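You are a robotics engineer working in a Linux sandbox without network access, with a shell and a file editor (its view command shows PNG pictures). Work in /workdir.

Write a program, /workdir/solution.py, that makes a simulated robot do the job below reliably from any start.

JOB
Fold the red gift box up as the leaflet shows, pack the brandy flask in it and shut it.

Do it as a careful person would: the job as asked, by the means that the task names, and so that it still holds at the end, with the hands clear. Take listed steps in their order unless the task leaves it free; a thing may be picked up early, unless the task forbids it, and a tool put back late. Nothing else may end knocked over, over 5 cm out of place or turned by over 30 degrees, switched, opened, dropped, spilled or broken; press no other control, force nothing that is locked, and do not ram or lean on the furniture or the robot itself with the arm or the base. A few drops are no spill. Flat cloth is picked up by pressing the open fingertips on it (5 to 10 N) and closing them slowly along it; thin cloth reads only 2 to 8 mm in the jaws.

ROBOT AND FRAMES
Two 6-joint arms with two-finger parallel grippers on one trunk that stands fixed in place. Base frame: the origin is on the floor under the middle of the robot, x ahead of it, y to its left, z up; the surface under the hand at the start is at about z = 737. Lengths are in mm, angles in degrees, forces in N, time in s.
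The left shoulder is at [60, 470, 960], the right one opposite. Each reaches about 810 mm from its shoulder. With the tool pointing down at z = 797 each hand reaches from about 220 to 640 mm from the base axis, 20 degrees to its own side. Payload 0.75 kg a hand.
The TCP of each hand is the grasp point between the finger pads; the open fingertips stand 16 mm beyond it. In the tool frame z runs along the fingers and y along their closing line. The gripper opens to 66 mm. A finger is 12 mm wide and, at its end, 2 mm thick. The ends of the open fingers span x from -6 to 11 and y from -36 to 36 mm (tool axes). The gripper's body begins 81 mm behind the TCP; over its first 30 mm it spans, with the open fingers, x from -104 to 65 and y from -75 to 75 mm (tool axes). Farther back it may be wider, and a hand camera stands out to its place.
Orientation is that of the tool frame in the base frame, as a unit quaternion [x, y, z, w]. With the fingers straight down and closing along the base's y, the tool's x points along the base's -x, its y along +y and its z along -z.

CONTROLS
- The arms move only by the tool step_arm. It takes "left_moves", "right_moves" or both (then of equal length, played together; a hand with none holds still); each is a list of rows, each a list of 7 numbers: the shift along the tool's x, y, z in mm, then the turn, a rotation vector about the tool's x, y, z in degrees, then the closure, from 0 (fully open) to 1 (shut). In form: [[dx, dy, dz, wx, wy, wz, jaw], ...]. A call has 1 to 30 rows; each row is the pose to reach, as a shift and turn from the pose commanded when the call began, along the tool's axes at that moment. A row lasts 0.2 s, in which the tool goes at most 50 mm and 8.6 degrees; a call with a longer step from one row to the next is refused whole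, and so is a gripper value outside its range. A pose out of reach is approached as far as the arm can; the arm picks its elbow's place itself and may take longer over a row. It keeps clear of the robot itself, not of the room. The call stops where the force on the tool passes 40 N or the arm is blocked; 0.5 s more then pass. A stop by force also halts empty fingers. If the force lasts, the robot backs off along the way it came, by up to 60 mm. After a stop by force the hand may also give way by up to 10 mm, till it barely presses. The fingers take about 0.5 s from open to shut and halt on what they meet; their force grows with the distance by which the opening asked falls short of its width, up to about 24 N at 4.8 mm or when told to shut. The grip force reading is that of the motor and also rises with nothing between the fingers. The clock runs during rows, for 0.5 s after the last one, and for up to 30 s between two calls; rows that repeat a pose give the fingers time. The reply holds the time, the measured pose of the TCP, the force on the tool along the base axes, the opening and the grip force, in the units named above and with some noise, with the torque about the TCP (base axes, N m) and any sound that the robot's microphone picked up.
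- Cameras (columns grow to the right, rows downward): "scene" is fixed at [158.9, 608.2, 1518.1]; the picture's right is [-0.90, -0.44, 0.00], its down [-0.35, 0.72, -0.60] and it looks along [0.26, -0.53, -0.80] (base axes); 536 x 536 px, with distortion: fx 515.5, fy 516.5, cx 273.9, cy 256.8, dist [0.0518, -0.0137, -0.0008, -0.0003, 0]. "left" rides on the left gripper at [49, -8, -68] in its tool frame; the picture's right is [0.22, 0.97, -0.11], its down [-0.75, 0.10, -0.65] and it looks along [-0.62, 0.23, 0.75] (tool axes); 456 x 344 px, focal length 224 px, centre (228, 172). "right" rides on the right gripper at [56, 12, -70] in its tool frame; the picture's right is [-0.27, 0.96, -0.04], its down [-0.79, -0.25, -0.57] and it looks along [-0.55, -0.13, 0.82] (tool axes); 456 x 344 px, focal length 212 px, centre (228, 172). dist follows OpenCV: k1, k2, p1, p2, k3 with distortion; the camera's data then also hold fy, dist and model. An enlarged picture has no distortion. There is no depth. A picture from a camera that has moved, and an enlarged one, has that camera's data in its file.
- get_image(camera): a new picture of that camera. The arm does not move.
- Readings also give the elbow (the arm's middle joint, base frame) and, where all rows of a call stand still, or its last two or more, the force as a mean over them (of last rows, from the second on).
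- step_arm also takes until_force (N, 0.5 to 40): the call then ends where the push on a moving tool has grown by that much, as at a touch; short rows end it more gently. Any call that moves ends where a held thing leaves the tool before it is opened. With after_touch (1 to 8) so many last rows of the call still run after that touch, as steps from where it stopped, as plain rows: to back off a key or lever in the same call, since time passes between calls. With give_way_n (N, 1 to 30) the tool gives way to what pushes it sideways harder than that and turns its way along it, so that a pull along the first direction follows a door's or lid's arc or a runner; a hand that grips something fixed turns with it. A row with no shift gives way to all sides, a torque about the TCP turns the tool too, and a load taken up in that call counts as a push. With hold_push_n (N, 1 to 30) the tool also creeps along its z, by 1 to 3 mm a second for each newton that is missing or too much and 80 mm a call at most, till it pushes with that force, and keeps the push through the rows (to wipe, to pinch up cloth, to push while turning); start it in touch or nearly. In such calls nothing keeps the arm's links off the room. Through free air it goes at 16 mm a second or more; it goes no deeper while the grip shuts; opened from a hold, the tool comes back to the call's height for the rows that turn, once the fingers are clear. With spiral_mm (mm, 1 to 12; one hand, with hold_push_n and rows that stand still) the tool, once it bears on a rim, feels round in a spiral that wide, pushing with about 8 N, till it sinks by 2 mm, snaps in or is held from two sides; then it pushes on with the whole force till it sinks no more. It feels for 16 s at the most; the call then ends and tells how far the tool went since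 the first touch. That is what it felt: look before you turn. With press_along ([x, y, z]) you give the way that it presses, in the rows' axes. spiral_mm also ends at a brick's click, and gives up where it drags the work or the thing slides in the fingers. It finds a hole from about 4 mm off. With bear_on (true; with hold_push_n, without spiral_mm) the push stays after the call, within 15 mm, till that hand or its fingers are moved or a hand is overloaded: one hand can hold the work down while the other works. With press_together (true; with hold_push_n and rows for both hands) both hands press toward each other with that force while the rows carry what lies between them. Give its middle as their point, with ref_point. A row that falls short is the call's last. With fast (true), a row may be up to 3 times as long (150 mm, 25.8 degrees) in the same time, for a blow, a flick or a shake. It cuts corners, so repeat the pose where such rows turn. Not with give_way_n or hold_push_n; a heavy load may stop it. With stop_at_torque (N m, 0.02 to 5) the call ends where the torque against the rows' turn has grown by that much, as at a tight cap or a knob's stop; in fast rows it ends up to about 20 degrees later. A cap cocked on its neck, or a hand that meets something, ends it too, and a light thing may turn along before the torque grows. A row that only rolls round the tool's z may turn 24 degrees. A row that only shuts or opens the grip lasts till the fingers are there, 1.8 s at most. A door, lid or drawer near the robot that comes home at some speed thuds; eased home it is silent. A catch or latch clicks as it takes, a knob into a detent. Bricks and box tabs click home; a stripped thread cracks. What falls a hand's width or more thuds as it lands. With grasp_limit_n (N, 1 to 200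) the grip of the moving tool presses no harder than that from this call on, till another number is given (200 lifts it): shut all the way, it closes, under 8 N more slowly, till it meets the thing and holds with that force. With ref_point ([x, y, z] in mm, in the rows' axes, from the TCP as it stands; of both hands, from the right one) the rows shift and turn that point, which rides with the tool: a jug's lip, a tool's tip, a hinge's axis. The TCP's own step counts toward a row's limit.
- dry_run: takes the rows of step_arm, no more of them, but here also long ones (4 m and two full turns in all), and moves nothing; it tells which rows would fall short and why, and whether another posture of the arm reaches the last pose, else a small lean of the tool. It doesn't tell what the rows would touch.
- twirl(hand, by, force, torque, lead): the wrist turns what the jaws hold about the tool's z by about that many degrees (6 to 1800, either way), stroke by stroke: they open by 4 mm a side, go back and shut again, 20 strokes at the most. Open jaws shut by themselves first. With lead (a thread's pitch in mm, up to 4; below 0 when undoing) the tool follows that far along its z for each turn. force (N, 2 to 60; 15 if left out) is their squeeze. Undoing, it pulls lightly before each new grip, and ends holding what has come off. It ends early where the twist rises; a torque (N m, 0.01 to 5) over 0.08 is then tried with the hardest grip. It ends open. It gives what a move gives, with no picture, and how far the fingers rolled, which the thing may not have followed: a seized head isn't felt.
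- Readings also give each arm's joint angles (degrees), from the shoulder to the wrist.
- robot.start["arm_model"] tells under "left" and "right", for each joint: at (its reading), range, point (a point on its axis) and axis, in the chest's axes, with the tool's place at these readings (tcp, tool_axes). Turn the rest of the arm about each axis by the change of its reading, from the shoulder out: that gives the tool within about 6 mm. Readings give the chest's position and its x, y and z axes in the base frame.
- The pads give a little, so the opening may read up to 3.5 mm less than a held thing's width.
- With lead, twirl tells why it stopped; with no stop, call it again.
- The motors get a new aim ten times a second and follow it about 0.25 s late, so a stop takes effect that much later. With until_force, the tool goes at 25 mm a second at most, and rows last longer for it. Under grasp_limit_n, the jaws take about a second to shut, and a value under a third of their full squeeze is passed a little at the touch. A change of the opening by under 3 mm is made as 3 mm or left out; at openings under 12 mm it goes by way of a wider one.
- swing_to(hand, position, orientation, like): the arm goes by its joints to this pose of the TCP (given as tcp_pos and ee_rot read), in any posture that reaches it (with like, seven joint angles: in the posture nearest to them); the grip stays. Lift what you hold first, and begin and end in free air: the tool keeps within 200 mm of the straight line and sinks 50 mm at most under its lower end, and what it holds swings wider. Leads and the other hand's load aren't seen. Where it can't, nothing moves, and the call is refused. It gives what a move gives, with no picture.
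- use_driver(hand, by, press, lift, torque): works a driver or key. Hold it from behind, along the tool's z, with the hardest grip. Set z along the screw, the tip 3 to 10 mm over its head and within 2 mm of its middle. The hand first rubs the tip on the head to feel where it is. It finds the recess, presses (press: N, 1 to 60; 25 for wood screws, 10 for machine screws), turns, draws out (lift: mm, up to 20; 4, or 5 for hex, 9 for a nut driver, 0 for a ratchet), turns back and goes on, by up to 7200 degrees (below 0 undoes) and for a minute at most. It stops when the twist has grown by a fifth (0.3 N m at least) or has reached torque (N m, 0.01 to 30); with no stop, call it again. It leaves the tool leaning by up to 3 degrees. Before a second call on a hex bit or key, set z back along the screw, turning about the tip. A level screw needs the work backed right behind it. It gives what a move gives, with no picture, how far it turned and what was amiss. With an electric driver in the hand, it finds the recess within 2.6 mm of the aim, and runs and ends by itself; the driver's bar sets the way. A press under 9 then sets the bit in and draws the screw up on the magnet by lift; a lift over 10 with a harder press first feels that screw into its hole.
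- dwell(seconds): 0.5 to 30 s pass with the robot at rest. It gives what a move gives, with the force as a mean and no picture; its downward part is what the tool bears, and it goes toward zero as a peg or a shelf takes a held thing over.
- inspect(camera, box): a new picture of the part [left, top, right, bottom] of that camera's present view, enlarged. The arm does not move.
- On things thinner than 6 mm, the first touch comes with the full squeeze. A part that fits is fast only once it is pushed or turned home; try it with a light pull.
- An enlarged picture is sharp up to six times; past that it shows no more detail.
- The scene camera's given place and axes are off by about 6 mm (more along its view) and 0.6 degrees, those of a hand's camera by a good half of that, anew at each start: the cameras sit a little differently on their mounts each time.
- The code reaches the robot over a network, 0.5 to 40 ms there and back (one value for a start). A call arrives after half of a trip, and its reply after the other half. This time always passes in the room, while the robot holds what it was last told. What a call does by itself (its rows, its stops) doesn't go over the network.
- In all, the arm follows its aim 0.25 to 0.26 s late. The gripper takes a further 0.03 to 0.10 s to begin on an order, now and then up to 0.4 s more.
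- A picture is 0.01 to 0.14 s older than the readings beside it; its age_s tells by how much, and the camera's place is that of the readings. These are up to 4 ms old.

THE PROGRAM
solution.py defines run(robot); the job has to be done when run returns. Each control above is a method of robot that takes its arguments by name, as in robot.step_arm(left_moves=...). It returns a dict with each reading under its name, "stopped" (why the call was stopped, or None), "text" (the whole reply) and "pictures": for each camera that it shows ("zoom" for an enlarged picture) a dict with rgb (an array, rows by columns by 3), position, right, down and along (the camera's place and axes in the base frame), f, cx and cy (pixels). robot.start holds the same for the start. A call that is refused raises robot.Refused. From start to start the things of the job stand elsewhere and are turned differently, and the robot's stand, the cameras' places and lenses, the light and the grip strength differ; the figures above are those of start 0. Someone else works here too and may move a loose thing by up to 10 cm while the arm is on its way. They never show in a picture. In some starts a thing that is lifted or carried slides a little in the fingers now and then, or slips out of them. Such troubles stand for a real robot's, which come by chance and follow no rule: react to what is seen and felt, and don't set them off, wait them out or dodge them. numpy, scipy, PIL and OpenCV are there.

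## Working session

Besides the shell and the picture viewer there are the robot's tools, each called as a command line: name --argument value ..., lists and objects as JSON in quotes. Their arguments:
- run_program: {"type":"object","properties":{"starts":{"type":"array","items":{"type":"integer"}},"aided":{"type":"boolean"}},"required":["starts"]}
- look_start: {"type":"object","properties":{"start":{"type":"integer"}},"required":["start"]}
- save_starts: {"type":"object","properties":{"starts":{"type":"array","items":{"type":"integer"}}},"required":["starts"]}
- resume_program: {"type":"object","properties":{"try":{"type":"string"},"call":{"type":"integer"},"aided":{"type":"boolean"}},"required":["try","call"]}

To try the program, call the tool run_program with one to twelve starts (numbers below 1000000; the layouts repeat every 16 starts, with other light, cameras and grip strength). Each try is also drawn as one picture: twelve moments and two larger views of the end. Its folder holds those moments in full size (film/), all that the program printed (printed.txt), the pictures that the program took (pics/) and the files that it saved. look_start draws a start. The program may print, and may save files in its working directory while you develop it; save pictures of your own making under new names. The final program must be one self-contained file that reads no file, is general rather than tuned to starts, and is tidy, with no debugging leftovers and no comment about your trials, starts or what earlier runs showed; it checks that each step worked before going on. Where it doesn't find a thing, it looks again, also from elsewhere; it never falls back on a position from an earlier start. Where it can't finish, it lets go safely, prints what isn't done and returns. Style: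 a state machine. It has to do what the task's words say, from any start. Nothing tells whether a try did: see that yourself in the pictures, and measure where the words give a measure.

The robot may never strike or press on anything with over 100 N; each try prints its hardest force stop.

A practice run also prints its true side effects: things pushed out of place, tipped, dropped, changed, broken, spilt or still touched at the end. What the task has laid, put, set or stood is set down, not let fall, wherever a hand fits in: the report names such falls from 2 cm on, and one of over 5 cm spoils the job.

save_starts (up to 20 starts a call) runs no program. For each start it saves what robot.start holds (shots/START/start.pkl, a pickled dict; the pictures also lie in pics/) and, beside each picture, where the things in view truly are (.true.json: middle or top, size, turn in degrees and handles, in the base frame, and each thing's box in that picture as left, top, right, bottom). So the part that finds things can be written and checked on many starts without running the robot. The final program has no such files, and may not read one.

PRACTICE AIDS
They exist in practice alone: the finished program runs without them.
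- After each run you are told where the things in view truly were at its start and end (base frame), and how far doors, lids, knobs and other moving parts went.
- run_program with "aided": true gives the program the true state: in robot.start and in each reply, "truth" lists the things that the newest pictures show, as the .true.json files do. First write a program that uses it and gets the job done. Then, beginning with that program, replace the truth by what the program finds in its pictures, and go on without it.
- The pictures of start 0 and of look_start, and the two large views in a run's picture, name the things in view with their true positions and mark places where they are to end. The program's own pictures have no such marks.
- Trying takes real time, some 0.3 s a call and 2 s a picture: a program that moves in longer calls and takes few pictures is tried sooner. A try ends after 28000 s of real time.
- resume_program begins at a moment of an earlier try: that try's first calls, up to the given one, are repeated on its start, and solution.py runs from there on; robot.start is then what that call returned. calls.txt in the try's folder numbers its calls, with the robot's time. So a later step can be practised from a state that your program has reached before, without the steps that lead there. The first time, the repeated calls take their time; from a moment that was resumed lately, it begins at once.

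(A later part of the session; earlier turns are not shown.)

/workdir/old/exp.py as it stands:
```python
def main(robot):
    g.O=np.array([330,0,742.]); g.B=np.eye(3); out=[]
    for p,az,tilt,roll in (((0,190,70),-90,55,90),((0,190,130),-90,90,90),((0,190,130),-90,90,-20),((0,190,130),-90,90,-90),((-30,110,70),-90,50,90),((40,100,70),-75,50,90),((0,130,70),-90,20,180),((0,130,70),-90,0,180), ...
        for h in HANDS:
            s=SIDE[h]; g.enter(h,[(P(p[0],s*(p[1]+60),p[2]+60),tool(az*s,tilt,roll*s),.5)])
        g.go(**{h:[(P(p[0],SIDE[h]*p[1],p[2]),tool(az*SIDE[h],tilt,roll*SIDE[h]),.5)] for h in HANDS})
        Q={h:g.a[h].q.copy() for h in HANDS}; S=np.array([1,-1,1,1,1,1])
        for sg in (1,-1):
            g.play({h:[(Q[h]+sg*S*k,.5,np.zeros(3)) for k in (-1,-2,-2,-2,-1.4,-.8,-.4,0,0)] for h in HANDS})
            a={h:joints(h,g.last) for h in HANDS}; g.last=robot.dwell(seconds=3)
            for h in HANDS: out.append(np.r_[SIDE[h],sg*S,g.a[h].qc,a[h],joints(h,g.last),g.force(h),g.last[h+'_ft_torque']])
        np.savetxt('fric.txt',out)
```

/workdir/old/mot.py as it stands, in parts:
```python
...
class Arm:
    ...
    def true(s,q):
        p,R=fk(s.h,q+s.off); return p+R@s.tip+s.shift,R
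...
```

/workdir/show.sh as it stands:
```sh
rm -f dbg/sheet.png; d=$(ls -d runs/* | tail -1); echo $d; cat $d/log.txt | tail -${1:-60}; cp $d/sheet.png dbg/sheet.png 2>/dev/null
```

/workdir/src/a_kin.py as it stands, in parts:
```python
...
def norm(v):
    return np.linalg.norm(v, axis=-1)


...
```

resume_program --try "063_start1" --call 269 --aided true

```text
start 1: the program ran to its end; ended at 795 s after 42 calls; force stops 0; side effects: none; picture: runs/064_start1/film.png
truly, at the start (base frame, mm): red gift box middle [386.0, -28.0, 744.0], turned -104.0 degrees; brandy flask middle [417.0, -240.0, 755.0], turned -163.0 degrees; red gift box inside top [390.0, -29.0, 745.0], turned -104.0 degrees; red gift box left front ear middle [345.0, 97.0, 744.0], turned to -0.0 degrees (shut 90.0, open 0.0); red gift box left outer wall middle [414.0, 85.0, 744.0], turned to -0.0 degrees (shut 90.0, open 0.0); red gift box left wall top middle [420.0, 110.0, 744.0], turned to 0.0 degrees (shut 90.0, open 0.0); red gift box left inner wall middle [426.0, 134.0, 744.0], turned to 0.0 degrees (shut 90.0, open 0.0); red gift box front wall middle [317.0, -11.0, 744.0], turned to 0.0 degrees (shut 90.0, open 0.0); red gift box left back ear middle [481.0, 63.0, 744.0], turned to 0.0 degrees (shut 90.0, open 0.0); red gift box back wall middle [456.0, -46.0, 744.0], turned to -0.0 degrees (shut 90.0, open 0.0); red gift box left lid wing middle [548.0, 33.0, 744.0], turned to 0.0 degrees (shut 90.0, open 0.0); red gift box right inner wall middle [346.0, -191.0, 744.0], turned to 0.0 degrees (shut 90.0, open 0.0); red gift box right front ear middle [291.0, -120.0, 744.0], turned to -0.0 degrees (shut 90.0, open 0.0); red gift box right back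 ear middle [427.0, -154.0, 744.0], turned to 0.0 degrees (shut 90.0, open 0.0); red gift box right wall top middle [352.0, -167.0, 744.0], turned to 0.0 degrees (shut 90.0, open 0.0); red gift box right outer wall middle [358.0, -142.0, 744.0], turned to -0.0 degrees (shut 90.0, open 0.0)
truly, at the end (base frame, mm): red gift box middle [324.0, -11.0, 744.0], turned -93.0 degrees; brandy flask middle [327.0, -12.0, 758.0], turned -94.0 degrees; red gift box inside top [327.0, -11.0, 745.0], turned -93.0 degrees; red gift box left wall top middle [328.0, 80.0, 788.0], turned to 93.4 degrees (shut 90.0, open 0.0); red gift box left front ear middle [299.0, 81.0, 765.0], turned to 89.4 degrees (shut 90.0, open 0.0); red gift box left lid wing middle [327.0, 72.0, 771.0], turned to 88.4 degrees (shut 90.0, open 0.0); red gift box left outer wall middle [328.0, 84.0, 766.0], turned to 89.4 degrees (shut 90.0, open 0.0); red gift box left inner wall middle [327.0, 76.0, 767.0], turned to 85.7 degrees (shut 90.0, open 0.0); red gift box lid middle [324.0, -11.0, 786.0], turned to 91.2 degrees (shut 90.0, open 0.0); red gift box front wall middle [274.0, -9.0, 766.0], turned to 88.9 degrees (shut 90.0, open 0.0); red gift box tuck flap middle [277.0, -9.0, 765.0], turned to 88.3 degrees (shut 90.0, open 0.0); red gift box right wall top middle [319.0, -102.0, 788.0], turned to 94.3 degrees (shut 90.0, open 0.0); red gift box right outer wall middle [319.0, -105.0, 766.0], turned to 89.4 degrees (shut 90.0, open 0.0); red gift box right lid wing middle [320.0, -94.0, 771.0], turned to 87.7 degrees (shut 90.0, open 0.0); red gift box right inner wall middle [320.0, -98.0, 766.0], turned to 85.4 degrees (shut 90.0, open 0.0); red gift box back wall middle [372.0, -13.0, 766.0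], turned to 91.7 degrees (shut 90.0, open 0.0)
truly, parts that move: red gift box left front ear turns from 90 (shut) to 0 (open) degrees: -0 at the start, -0 to 89.4 on the way, 89.4 at the end; red gift box left outer wall turns from 90 (shut) to 0 (open) degrees: -0 at the start, -0 to 89.4 on the way, 89.4 at the end; red gift box left wall top turns from 90 (shut) to 0 (open) degrees: 0 at the start, 0 to 93.4 on the way, 93.4 at the end; red gift box left inner wall turns from 90 (shut) to 0 (open) degrees: 0 at the start, 0 to 85.7 on the way, 85.7 at the end; red gift box front wall turns from 90 (shut) to 0 (open) degrees: 0 at the start, 0 to 89.6 on the way, 88.9 at the end; red gift box left back ear turns from 90 (shut) to 0 (open) degrees: 0 at the start, 0 to 0 on the way, 0 at the end; red gift box back wall turns from 90 (shut) to 0 (open) degrees: -0 at the start, -0 to 91.7 on the way, 91.7 at the end; red gift box left lid wing turns from 90 (shut) to 0 (open) degrees: 0 at the start, 0 to 107 on the way, 88.4 at the end
```

```bash
cd /workdir && sh show.sh
```

```text
runs/064_start1
backed | lw=85 lid=44 rw=85 tuck=73 | box 355 0 744 4 0 | l 5,3,-1 g20 r 2,2,-1 g0
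a | lw=87 lid=54 rw=87 tuck=108 | box 362 0 744 2 0 | l 2,2,-0 g31 r 4,1,-1 g0
b | lw=87 lid=54 rw=87 tuck=109 | box 362 0 744 2 0 | l 2,2,-1 g31 r 4,0,-1 g0
w58 | lw=87 lid=63 rw=87 tuck=105 | box 362 0 744 3 0 | l 2,3,-2 g30 r 5,0,-1 g0
w64 | lw=87 lid=66 rw=87 tuck=105 | box 362 -2 744 4 0 | l 2,0,0 g31 r 5,0,-1 g0
w70 | lw=88 lid=71 rw=88 tuck=104 | box 362 -1 744 4 0 | l 2,1,1 g31 r 5,0,-1 g0
w76 | lw=88 lid=74 rw=88 tuck=105 | box 361 -2 744 5 0 | l 2,-1,3 g30 r 5,0,-1 g0
in | lw=88 lid=74 rw=88 tuck=105 | box 361 -2 744 5 0 | l 2,-1,3 g30 r 5,0,-1 g0
rel | lw=88 lid=74 rw=88 tuck=99 | box 333 -9 744 1 0 | l -8,-3,-3 g51 r 5,0,-1 g0
90 | lw=88 lid=89 rw=88 tuck=91 | box 333 -9 744 1 0 | l -8,-4,-1 g51 r 5,0,-1 g0
14N | lw=88 lid=91 rw=87 tuck=88 | box 331 -6 744 1 0 | l -11,-0,-3 g51 r 5,0,-1 g0
left | lw=88 lid=91 rw=88 tuck=88 | box 324 -11 744 -3 0 | l -8,-6,-0 g51 r 5,0,-1 g0
shut | lw=88 lid=91 rw=88 tuck=88 | box 324 -11 744 -3 0 | l -9,-6,-0 g51 r 3,0,-3 g0
30s | lw=88 lid=91 rw=88 tuck=88 | box 324 -11 744 -3 0 | l -9,-6,-0 g51 r 3,0,-3 g0
MARK shut 311
```

```bash
cd /workdir; cp src/e_job.py old/e_job_064.py; cp exp.py old/exp_064.py; cp dev.py old/dev_064.py
```

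```text
(no output)
```

save_starts --starts '[16,17,18,19,22,23,28,33,49,65,38,44]'

```text
shots/16: start.pkl, pics/000_scene.true.json, pics/000_right.true.json, pics/000_left.true.json
shots/17: start.pkl, pics/000_scene.true.json, pics/000_right.true.json, pics/000_left.true.json
shots/18: start.pkl, pics/000_scene.true.json, pics/000_right.true.json, pics/000_left.true.json
shots/19: start.pkl, pics/000_scene.true.json, pics/000_right.true.json, pics/000_left.true.json
shots/22: start.pkl, pics/000_scene.true.json, pics/000_right.true.json, pics/000_left.true.json
shots/23: start.pkl, pics/000_scene.true.json, pics/000_right.true.json, pics/000_left.true.json
shots/28: start.pkl, pics/000_scene.true.json, pics/000_right.true.json, pics/000_left.true.json
shots/33: start.pkl, pics/000_scene.true.json, pics/000_right.true.json, pics/000_left.true.json
shots/49: start.pkl, pics/000_scene.true.json, pics/000_right.true.json, pics/000_left.true.json
shots/65: start.pkl, pics/000_scene.true.json, pics/000_right.true.json, pics/000_left.true.json
shots/38: start.pkl, pics/000_scene.true.json, pics/000_right.true.json, pics/000_left.true.json
shots/44: start.pkl, pics/000_scene.true.json, pics/000_right.true.json, pics/000_left.true.json
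```

```bash
cd /workdir && cat > /tmp/a.py <<'E'
import json,glob,numpy as np,cv2,os
ims=[]
for s in sorted(map(int,os.listdir('shots')),key=lambda s:(s%16,s)):
    T={}
    for f in glob.glob(f'shots/{s}/pics/*.true.json'):
        for t in json.load(open(f))['things']: T[t['name']]=t
    b=T['red gift box']; f=T.get('brandy flask',{}); l=T.get('leaflet',{})
    H=[np.linalg.norm(np.subtract(T[f'red gift box {h} wall top']['pivot'],T[f'red gift box {h} outer wall']['pivot'])) for h in('left','right') if f'red gift box {h} wall top' in T and f'red gift box {h} outer wall' in T]
    I=lambda v:','.join(str(int(x)) for x in v)
    print(s,I(b['centre']),int(b['yaw']+90),I(b['size'][:2]),int(round(np.mean(H))) if H else '','F',I(f.get('centre',[])[:2]),f.get('yaw'),I(f.get('size',[])),'L',I(l.get('centre',[])[:2]),l.get('yaw'))
    if s>15: ims.append(cv2.resize(cv2.imread(f'shots/{s}/pics/000_scene.png'),(380,380),interpolation=cv2.INTER_AREA))
cv2.imwrite('dbg/m.png',np.vstack([np.hstack(ims[i:i+4]) for i in (0,4,8)]))
E
python /tmp/a.py
```

```text
0 340,188,739 -1 191,107 52 F 429,-128 159.0 127,54,25 L  None
16 340,188,739 -1 191,107 52 F 429,-128 159.0 127,54,25 L  None
1 386,-28,744 -14 188,98 45 F 417,-240 -163.0 127,54,25 L  None
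17 386,-28,744 -14 188,98 45 F 417,-240 -163.0 127,54,25 L  None
33 386,-28,744 -14 188,98 45 F 417,-240 -163.0 127,54,25 L  None
49 386,-28,744 -14 188,98 45 F 417,-240 -163.0 127,54,25 L  None
65 386,-28,744 -14 188,98 45 F 417,-240 -163.0 127,54,25 L  None
2 344,239,746 19 177,111 54 F 519,-239 -21.0 127,54,25 L  None
18 344,239,746 19 177,111 54 F 519,-239 -21.0 127,54,25 L  None
3 276,203,743 15 176,107 53 F 449,6 12.0 127,54,25 L  None
19 276,203,743 15 176,107 53 F 449,6 12.0 127,54,25 L  None
4 289,98,745 -9 194,111 48 F 391,-246 98.0 127,54,25 L  None
5 345,131,749 36 179,101 46 F 611,-40 -65.0 127,54,25 L 680,387 -75.0
6 430,172,734 22 188,100 46 F 504,-69 79.0 127,54,25 L  None
22 430,172,734 22 188,100 46 F 504,-69 79.0 127,54,25 L  None
38 430,173,734 22 188,100 47 F 504,-69 79.0 127,54,25 L  None
7 256,6,746 -39 185,95 48 F 244,-251 -52.0 127,54,25 L  None
23 256,6,746 -39 185,95 48 F 244,-251 -52.0 127,54,25 L  None
8 257,127,740 9 187,106 52 F 360,-132 -105.0 127,54,25 L  None
9 356,178,739 -44 178,111 52 F 286,-142 -27.0 127,54,25 L  None
10 320,106,735 42 178,106 47 F 334,-264 29.0 127,54,25 L  None
11 348,141,746 -4 193,93 48 F 360,-122 92.0 127,54,25 L  None
12 405,159,737 25 179,105 53 F 466,-223 -19.0 127,54,25 L  None
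28 405,159,737 25 179,105 53 F 466,-223 -19.0 127,54,25 L  None
44 405,159,737 25 179,105 53 F 466,-223 -19.0 127,54,25 L  None
13 325,136,743 -16 183,101 52 F 273,-199 48.0 127,54,25 L  None
14 366,102,748 1 188,106 54 F 475,-140 167.0 127,54,25 L  None
15 325,116,741 4 190,98 45 F 440,-109 -63.0 127,54,25 L  None
```

View /workdir/dbg/m.png

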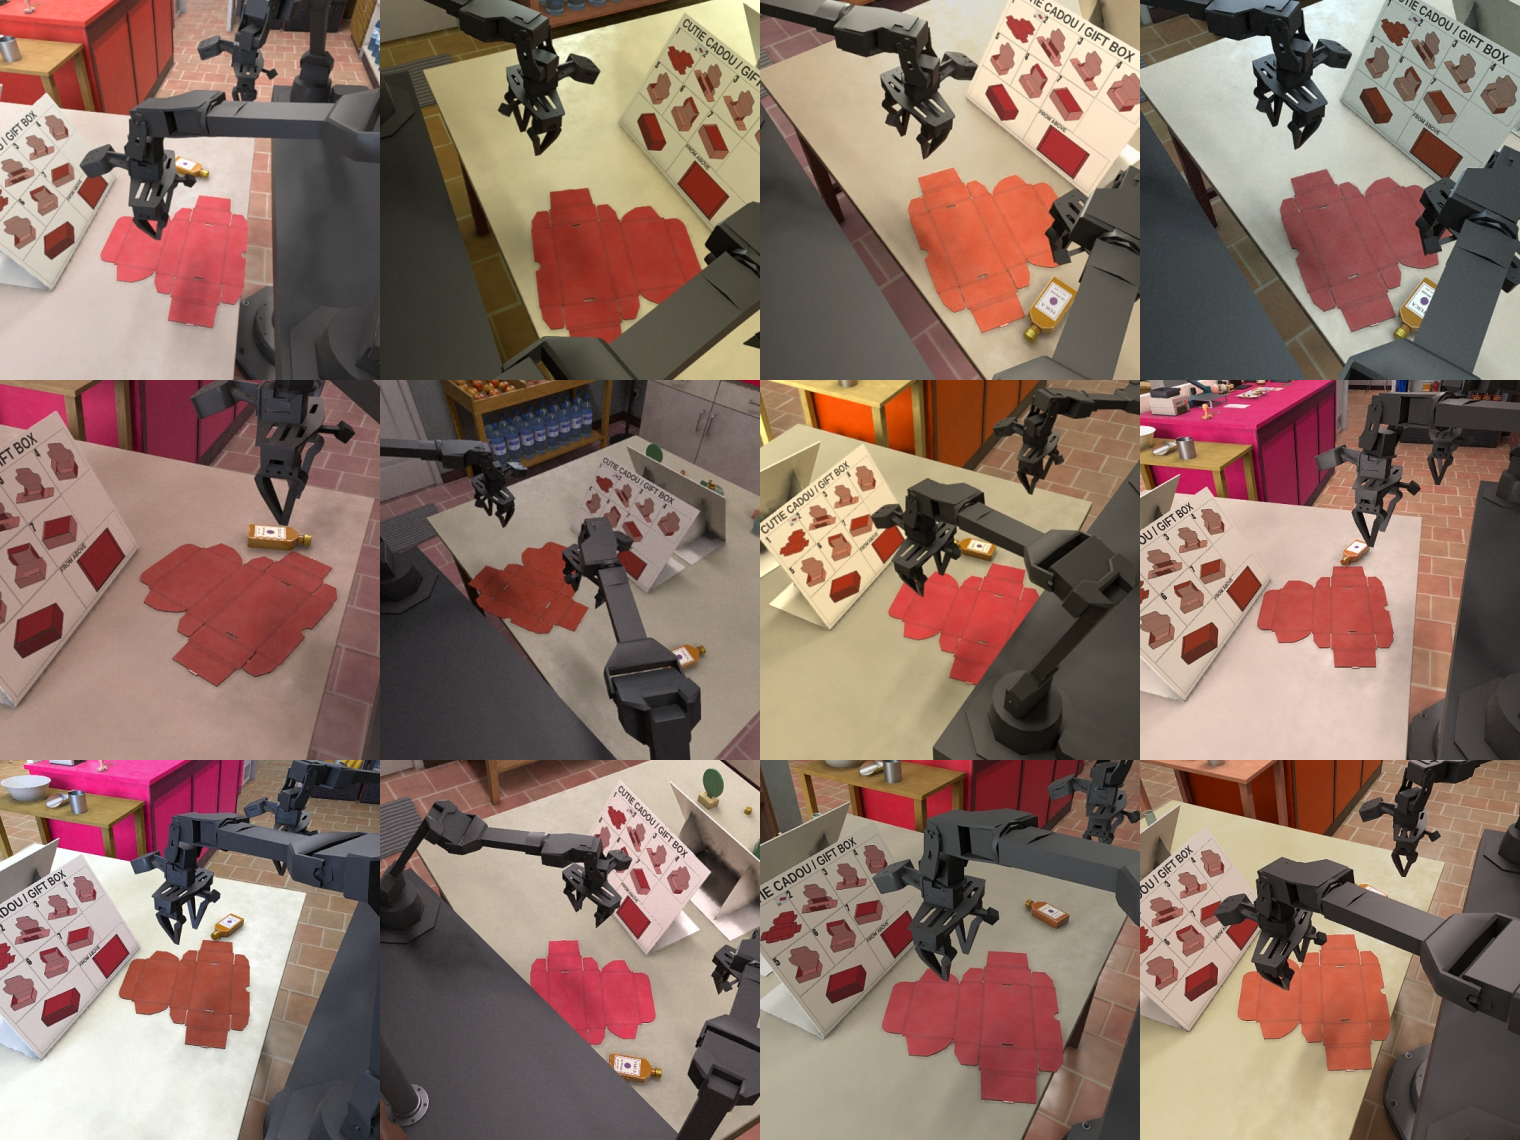

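```bash
cd /workdir && wc -l src/*.py dev.py exp.py mk.py fake.py design.py && cat src/a_kin.py src/b_model.py
```

```text
  191 src/a_kin.py
   93 src/b_model.py
  183 src/c_motion.py
    0 src/d_vision.py
  365 src/e_job.py
   59 dev.py
   65 exp.py
   10 mk.py
   25 fake.py
   39 design.py
 1030 total
"""Fold the gift box, pack the flask and shut the lid.

Lengths are in mm, angles in degrees, forces in N.  The box frame has X toward the lid,
Y to the left and its origin on the table under the middle of the box's floor.
"""
import re
from collections import namedtuple

import cv2
import numpy as np
from scipy.ndimage import map_coordinates
from scipy.optimize import least_squares
from scipy.spatial.transform import Rotation

HANDS = ('left', 'right')
SIDE = {'left': 1, 'right': -1}
OTHER = {'left': 'right', 'right': 'left'}
UP = np.array([0., 0., 1.])


class Trouble(Exception):
    """A step did not go as planned."""


# ---------------------------------------------------------------- geometry

def cos(angle):
    return np.cos(np.radians(angle))


def sin(angle):
    return np.sin(np.radians(angle))


def atan2(y, x):
    return np.degrees(np.arctan2(y, x))


def acos(x):
    return np.degrees(np.arccos(np.clip(x, -1, 1)))


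def wrap(angle, period=360):
    return (np.asarray(angle) + period / 2) % period - period / 2


def norm(v):
    return np.linalg.norm(v, axis=-1)


def rx(angle):
    c, s = cos(angle), sin(angle)
    return np.array([[1, 0, 0], [0, c, -s], [0, s, c]])


def ry(angle):
    c, s = cos(angle), sin(angle)
    return np.array([[c, 0, s], [0, 1, 0], [-s, 0, c]])


def rz(angle):
    c, s = cos(angle), sin(angle)
    return np.array([[c, -s, 0], [s, c, 0], [0, 0, 1]])


def turn_between(first, second):
    """The rotation vector, in the first frame's axes, that turns it into the second."""
    return Rotation.from_matrix(first.T @ second).as_rotvec(degrees=True)


def turn(vector):
    return Rotation.from_rotvec(vector, degrees=True).as_matrix()


def tool(heading, tilt, roll):
    """Tool axes that point toward a heading, tilted from straight down; roll 0 has the camera on top."""
    return rz(heading) @ ry(-tilt) @ rx(180) @ rz(roll)


# ---------------------------------------------------------------- the arms

UPPER_ARM = np.array([59.55, 0., 300.])
FOREARM = 300.
WRIST_TO_TCP = 199.8
TCP_TO_TIP = np.array([2., 0., 16.])
JOINT_MIN = np.array([-175., -104, 2, -175, 3, -176])
JOINT_MAX = np.array([175., 70, 178, 175, 126, 176])
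SERVO_STIFFNESS = np.array([43, 265, 227, 78, 37, 10.4])      # N m / rad
SERVO_FRICTION = np.array([.31, .57, .35, .10, .14, .26])     # degrees of lag
LINK_MOMENTS = np.array([5.02, 2.49, .15])                    # N m with the link level
OPEN = 66.


def shoulder(hand):
    return np.array([60., 470. * SIDE[hand], 960.])


def chain(hand, q):
    """The TCP's place and axes, and a point on and the direction of each joint's axis."""
    waist = rz(q[0])
    upper = waist @ ry(q[1])
    fore = upper @ ry(q[2] - 90)
    rolled = fore @ rx(q[3])
    bent = rolled @ ry(q[4])
    root = shoulder(hand)
    elbow = root + upper @ UPPER_ARM
    wrist = elbow + fore[:, 0] * FOREARM
    points = np.array([root, root, elbow, wrist, wrist, wrist])
    axes = np.array([UP, waist[:, 1], waist[:, 1], fore[:, 0], rolled[:, 1], bent[:, 0]])
    return wrist + bent[:, 0] * WRIST_TO_TCP, bent @ rx(q[5]) @ ry(90), points, axes


def forward(hand, q):
    return chain(hand, q)[:2]


def jacobian(hand, q):
    """How the fingertips move with each joint, in mm per radian."""
    tcp, axes, points, joint_axes = chain(hand, q)
    return np.cross(joint_axes, tcp + axes @ TCP_TO_TIP - points).T


def inverse(hand, tcp, axes):
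    """The joint angles for a pose of the TCP, or None if it is too far away."""
    wrist = tcp - axes[:, 2] * WRIST_TO_TCP - shoulder(hand)
    span, upper = norm(wrist), norm(UPPER_ARM)
    if span > upper + FOREARM - 1:
        return None
    heading = atan2(wrist[1], wrist[0])
    slope = atan2(wrist[2], norm(wrist[:2]))
    upper_slope = slope + acos((upper ** 2 + span ** 2 - FOREARM ** 2) / (2 * upper * span))
    fore_slope = slope - acos((FOREARM ** 2 + span ** 2 - upper ** 2) / (2 * FOREARM * span))
    lift = atan2(UPPER_ARM[2], UPPER_ARM[0]) - upper_slope
    m = (rz(heading) @ ry(-fore_slope)).T @ axes @ ry(-90)
    return np.array([heading, lift, 90 - fore_slope - lift,
                     atan2(m[1, 0], -m[2, 0]), acos(m[0, 0]), atan2(m[0, 1], m[0, 2])])


def sag(hand, q):
    """How far each joint gives under the arm's own weight."""
    _, axes, points, joint_axes = chain(hand, q)
    links = np.array([(points[2] - points[1]) / 300, (points[3] - points[2]) / 300, axes[:, 2]])
    levers = joint_axes @ np.cross(links, -UP).T
    levers[2:, 0] = levers[3:, 1] = 0
    return np.degrees(levers @ LINK_MOMENTS / SERVO_STIFFNESS)


def joint_signs(hand):
    return np.where([1, 0, 0, 1, 0, 1], -SIDE[hand], 1)


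def read_joints(hand, reading):
    """The joint angles in a reading, refined by the finer reading of the TCP's place."""
    q = np.delete(np.array(reading[hand + '_joint angles'], float), 2) * joint_signs(hand)
    miss = np.array(reading[hand + '_tcp_pos']) - forward(hand, q)[0]
    q[:3] += np.degrees(np.linalg.lstsq(jacobian(hand, q)[:, :3], miss, rcond=.05)[0])
    return q


def hand_blocks(gap):
    """Middles and half sizes of blocks that enclose the gripper, from the point between the fingertips."""
    blocks = [(-30, 30, -75, 75, 95, 120), (-106, -50, -23, 23, 112, 155), (43, 65, -20, 20, 80, 100),
              (-50, 60, -15, 15, 100, 150), (-40, 40, -40, 40, 120, 235)]
    for near, far, half in ((0, 10, 7), (10, 22, 10), (22, 40, 14), (40, 58, 19), (58, 95, 28)):
        back = gap / 2 + min(28, 1.5 + .14 * (near + 2 * far))
        blocks += [(-half, half, gap / 2, back, near, far), (-half, half, -back, -gap / 2, near, far)]
    blocks = np.array(blocks, float)
    low, high = blocks[:, ::2], blocks[:, 1::2]
    return (low + high) / 2 * [1, 1, -1], (high - low) / 2


BLOCK_GRID = np.array([(x, y, z) for x in (-1, 0, 1) for y in (-1, -.5, 0, .5, 1) for z in (-1, 0, 1)])


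def hand_points(tip, axes, gap):
    middles, halves = hand_blocks(gap)
    return (middles[:, None] + halves[:, None] * BLOCK_GRID).reshape(-1, 3) @ axes.T + tip


def hand_distance(tip, axes, gap, points):
    """How far the nearest of the points is from the gripper."""
    middles, halves = hand_blocks(gap)
    out = np.abs(((points - tip) @ axes)[:, None] - middles) - halves
    return (norm(np.maximum(out, 0)) + np.minimum(out.max(2), 0)).min()


def beam_distance(points):
    """How far the nearest of the points is from the cross beam of the robot's own frame."""
    return np.hypot(np.maximum(points[:, 0] - 178, 0), np.maximum(np.abs(points[:, 2] - 814.5) - 24.5, 0)).min()


# ---------------------------------------------------------------- the box

CARD = 3.
Panel = namedtuple('Panel', 'parent hinge outward outline')


def cut_net(length, width, height):
    """The panels of the flat blank, parents first, with outlines in the box frame."""
    l, w = length / 2, width / 2
    wall_end, ear, wall_top = l - 3.1, w - 4.2, w + height
    outer, top, inner = l + height, l + height + 6.7, l + 2 * height + 4
    lid, lid_end, wing, tuck_end = width - 2.7, l - 10.8, height - 9.8, l - 15.8
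    tuck = wall_top + lid + height - 6
    ear_outline = [(w + 3.8, wall_end), (w + 3.8, wall_end + ear - 3.5), (w + 7.8, wall_end + ear),
                   (w + .63 * height, wall_end + ear), (wall_top - 3.4, wall_end + ear / 2),
                   (wall_top - 1.8, wall_end)]
    wing_shape = ((0, 0), (.012, .16), (.047, .35), (.11, .51), (.195, .68), (.42, 1), (.755, 1))
    wing_outline = [(wall_top + 3.3 + a * lid, lid_end + b * wing) for a, b in wing_shape]
    wing_outline.append((wall_top + lid - 6.5, lid_end))
    tuck_outline = [(wall_top + lid, tuck_end)]
    tuck_outline += [(tuck - 22 + 22 * sin(a), tuck_end - 22 + 22 * cos(a)) for a in (0, 30, 60, 90)]
    front_outline = [(11 - wall_top, 2), (7.5 - wall_top, 8), (-wall_top, 11.5), (-wall_top, wall_end),
                     (-w, wall_end)]

    def whole(half):
        return half + [(x, -y) for x, y in half[::-1]]

    net = {'base': Panel(None, None, None, whole([(-w, l), (w, l)])),
           'front': Panel('base', (-w, 0), (-1, 0), whole(front_outline)),
           'back': Panel('base', (w, 0), (1, 0), whole([(w, wall_end), (wall_top, wall_end)])),
           'lid': Panel('back', (wall_top, 0), (1, 0), whole([(wall_top, lid_end), (wall_top + lid, lid_end)])),
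           'tuck': Panel('lid', (wall_top + lid, 0), (1, 0), whole(tuck_outline))}
    for hand, s in SIDE.items():
        for name, parent, hinge, outline in (
                ('front ear', 'front', wall_end, [(-x, y) for x, y in ear_outline]),
                ('back ear', 'back', wall_end, ear_outline),
                ('wing', 'lid', lid_end, wing_outline),
                ('outer', 'base', l, [(w, l), (w + 1.6, l + 6), (w + 1.6, outer), (-w - 1.6, outer),
                                      (-w - 1.6, l + 6), (-w, l)]),
                ('top', hand + ' outer', outer, [(w - 2.4, outer), (w - 2.4, top), (2.4 - w, top), (2.4 - w, outer)]),
                ('inner', hand + ' top', top, [(w - 2.4, top), (w - 5.8, inner), (5.8 - w, inner), (2.4 - w, top)])):
            net[f'{hand} {name}'] = Panel(parent, (0, s * hinge), (0, s), [(x, s * y) for x, y in outline])
    return net


def fold_net(net, angles):
    """For each panel, the turn and shift that take its flat outline to its folded place."""
    places = {}
    for name, panel in net.items():
        if panel.parent is None:
            places[name] = np.eye(3), UP * CARD / 2
            continue
        axes, shift = places[panel.parent]
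        angle = angles.get(name, 0)
        fold = ry(-angle * panel.outward[0]) if panel.outward[0] else rx(angle * panel.outward[1])
        hinge = np.array([*panel.hinge, 0.])
        places[name] = axes @ fold, shift + axes @ (hinge - fold @ hinge)
    return places


Way = namedtuple('Way', 'tip axes gap push', defaults=(np.zeros(3),))


class Box:
    """What is believed about the box: its place, its size and the angle of each crease."""

    def __init__(self, origin, yaw, size, angles=None):
        self.origin = np.array(origin, float)
        self.yaw = float(yaw)
        self.size = np.array(size, float)
        self.angles = dict(angles or {})

    def moved(self, x, y, yaw):
        return Box([x, y, self.origin[2]], yaw, self.size, self.angles)

    @property
    def halves(self):
        """Half the length, half the width and the height."""
        return self.size * [.5, .5, 1]

    def side_axes(self, hand):
        """The box's axes, mirrored so that Y points to that hand's side."""
        return rz(self.yaw) * [1, SIDE[hand], 1]

    def way(self, hand, point, axes, gap, push=(0, 0, 0)):
        """A waypoint from the terms of the left hand, mirrored for the right one."""
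        side = self.side_axes(hand)
        return Way(self.origin + side @ point, side @ axes * [1, SIDE[hand], 1], gap, side @ push)

    def local(self, hand, point):
        return (point - self.origin) @ self.side_axes(hand)
```

```bash
cd /workdir && cat src/c_motion.py
```

```text
# ---------------------------------------------------------------- moving

class Arm:
    """One arm: the errors of its joint readings and the state of its soft servos."""

    def __init__(self, hand):
        self.hand = hand
        self.offsets = np.zeros(6)
        self.shift = np.zeros(3)
        self.target = None
        self.commanded = None
        self.heading = np.zeros(6)
        self.trim = np.zeros(6)
        self.push = np.zeros(3)
        self.gap = OPEN
        self.loaded = False
        self.adrift = False

    def pose(self, q):
        """Where the fingertips truly are at these joint readings."""
        tcp, axes = forward(self.hand, q + self.offsets)
        return tcp + axes @ TCP_TO_TIP + self.shift, axes

    def solve(self, tip, axes):
        q = inverse(self.hand, tip - axes @ TCP_TO_TIP - self.shift, axes)
        if q is None or (q - self.offsets < JOINT_MIN).any() or (q - self.offsets > JOINT_MAX).any():
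            raise Trouble(f'the {self.hand} hand cannot reach {np.round(tip)}')
        return q - self.offsets

    def lead(self, previous, q, push):
        """The command that brings the joints to q and pushes, despite sag and friction."""
        self.heading = np.clip(self.heading + (q - previous) / .12, -1, 1)
        load = np.degrees(jacobian(self.hand, q + self.offsets).T @ push / 1000 / SERVO_STIFFNESS)
        return q - sag(self.hand, q) + SERVO_FRICTION * self.heading + self.trim + load


class Rig:
    """Moves both arms along waypoints."""

    def __init__(self, robot):
        self.robot = robot
        self.reading = robot.start
        self.arms = {hand: Arm(hand) for hand in HANDS}
        self.heard = ''

    def call(self, name, **arguments):
        try:
            reply = getattr(self.robot, name)(**arguments)
        except self.robot.Refused as refusal:
            raise Trouble(f'{name} was refused: {refusal}') from refusal
        self.reading = {**self.reading, **reply}
        self.heard += reply.get('text', '')
        return reply

    def joints(self, hand):
        return read_joints(hand, self.reading)

    def gap(self, hand):
        return self.reading[hand + '_finger_gap']

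    def now(self, hand):
        return Way(*self.arms[hand].pose(self.joints(hand)), self.gap(hand))

    def aim(self, hand):
        arm = self.arms[hand]
        return Way(*arm.pose(arm.target), arm.gap, arm.push)

    def wait(self, seconds):
        self.call('dwell', seconds=seconds)

    def swing(self, hand, q):
        """Go by the joints; afterwards the commanded pose is known exactly."""
        tcp, axes = forward(hand, q)
        self.call('swing_to', hand=hand, position=tcp.tolist(),
                  orientation=Rotation.from_matrix(axes).as_quat().tolist(),
                  like=np.insert(q * joint_signs(hand), 2, 0).tolist())
        arm = self.arms[hand]
        arm.commanded, arm.target, arm.push, arm.adrift = q, self.joints(hand), np.zeros(3), False

    def play(self, paths):
        """Run equally long lists of (joints, gap, push), one for each moving hand."""
        commands = {hand: [] for hand in paths}
        previous = {hand: self.joints(hand) for hand in paths}
        last = {hand: self.arms[hand].commanded for hand in paths}
        for steps in zip(*paths.values()):
            goals, parts = {}, 1
            for hand, (q, gap, push) in zip(paths, steps):
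                goals[hand] = self.arms[hand].lead(previous[hand], q, push), gap
                previous[hand] = q
                a, b = forward(hand, last[hand]), forward(hand, goals[hand][0])
                parts = max(parts, 1 + int(max(norm(a[0] - b[0]) / 45, norm(turn_between(a[1], b[1])) / 7.8)))
            for hand, (goal, gap) in goals.items():
                commands[hand] += [(q, gap) for q in np.linspace(last[hand], goal, parts + 1)[1:]]
                last[hand] = goal
        self.send(commands)
        for hand, path in paths.items():
            self.arms[hand].target, _, self.arms[hand].push = path[-1]

    def send(self, commands, **options):
        """Send lists of (joints, gap) in as many calls as it takes."""
        while any(commands.values()):
            done = self.step({hand: rows[:30] for hand, rows in commands.items()}, options)
            commands = {hand: rows[done:] for hand, rows in commands.items()}

    def step(self, commands, options):
        """Make one call and tell how many rows it got through."""
        moves = {}
        for hand, rows in commands.items():
            start, start_axes = forward(hand, self.arms[hand].commanded)
            moves[hand + '_moves'] = []
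            for q, gap in rows:
                tcp, axes = forward(hand, q)
                row = np.r_[(tcp - start) @ start_axes, turn_between(start_axes, axes), np.clip(1 - gap / OPEN, 0, 1)]
                moves[hand + '_moves'].append(row.tolist())
        reply = self.call('step_arm', **moves, **options)
        stop = reply['stopped'] or ('out of reach' if 'out of reach' in reply['text'] else '')
        done = int(re.search(r'row (\d+)', stop)[1]) if 'left the tool' in stop else len(rows)
        for hand, rows in commands.items():
            self.arms[hand].commanded, self.arms[hand].gap = rows[done - 1]
        if stop:
            self.recover(stop, any(self.arms[hand].loaded for hand in commands))
        return done

    def recover(self, stop, loaded):
        """A stop makes both arms' readings their commands; a flap sliding off the fingers is no reason for one."""
        wanted = {hand: arm.commanded for hand, arm in self.arms.items()}
        for hand, arm in self.arms.items():
            arm.commanded, arm.adrift = self.joints(hand), True
        if 'left the tool' in stop and not loaded:
            self.send({hand: [(q, arm.gap) for q in np.linspace(arm.commanded, wanted[hand], 5)[1:]]
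                       for hand, arm in self.arms.items()})
            return
        for arm in self.arms.values():
            arm.target, arm.push = arm.commanded, np.zeros(3)
        raise Trouble(f'a move ended early: {stop}')

    def move(self, step, **ways):
        """Go straight from waypoint to waypoint, at most `step` mm a row; the hands keep in time."""
        paths = {hand: [] for hand in ways}
        here = {hand: self.aim(hand) for hand in ways}
        for goals in zip(*ways.values()):
            goals = dict(zip(ways, goals))
            turns = {hand: turn_between(here[hand].axes, goals[hand].axes) for hand in ways}
            rows = 1 + int(max(max(norm(goal.tip - here[hand].tip) / step, norm(turns[hand]) / 6,
                                   norm(goal.push - here[hand].push) / 2) for hand, goal in goals.items()) - 1e-6)
            for hand, goal in goals.items():
                start = here[hand]
                for t in np.arange(1, rows + 1) / rows:
                    q = self.arms[hand].solve(start.tip + (goal.tip - start.tip) * t, start.axes @ turn(turns[hand] * t))
                    paths[hand].append((q, start.gap + (goal.gap - start.gap) * t,
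                                        start.push + (goal.push - start.push) * t))
            here = goals
        self.play(paths)

    def go(self, hand, ways, step=10):
        self.move(step, **{hand: ways})

    def grip(self, hand, *gaps, **options):
        """Work the fingers with the arm at rest."""
        self.send({hand: [(self.arms[hand].commanded, gap) for gap in gaps]}, **options)

    def travel(self, **goals):
        """Go through free air, evenly in the joints."""
        for hand in goals:
            if self.arms[hand].adrift:
                self.swing(hand, self.arms[hand].commanded)
        ends = {hand: self.arms[hand].solve(goal.tip, goal.axes) for hand, goal in goals.items()}
        rows = 2 + int(max(np.max(np.abs(q - self.arms[hand].target) / [4, 4, 4, 7, 7, 7]) for hand, q in ends.items()))
        for hand in goals:
            self.arms[hand].trim = np.zeros(6)
        self.play({hand: [(q, goals[hand].gap, np.zeros(3)) for q in np.linspace(self.arms[hand].target, end, rows)[1:]]
                   for hand, end in ends.items()})

    def settle(self, *hands):
        """Take out what is left between the targets and the readings."""
        arms = {hand: self.arms[hand] for hand in hands}
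        for attempt in range(3):
            if all(norm(self.now(hand).tip - self.aim(hand).tip) < 1.2 for hand in hands):
                break
            for hand, arm in arms.items():
                arm.trim = np.clip(arm.trim + .7 * (attempt > 0) * (arm.target - self.joints(hand)), -1.5, 1.5)
            self.play({hand: [(arm.target, arm.gap, arm.push)] for hand, arm in arms.items()})
```

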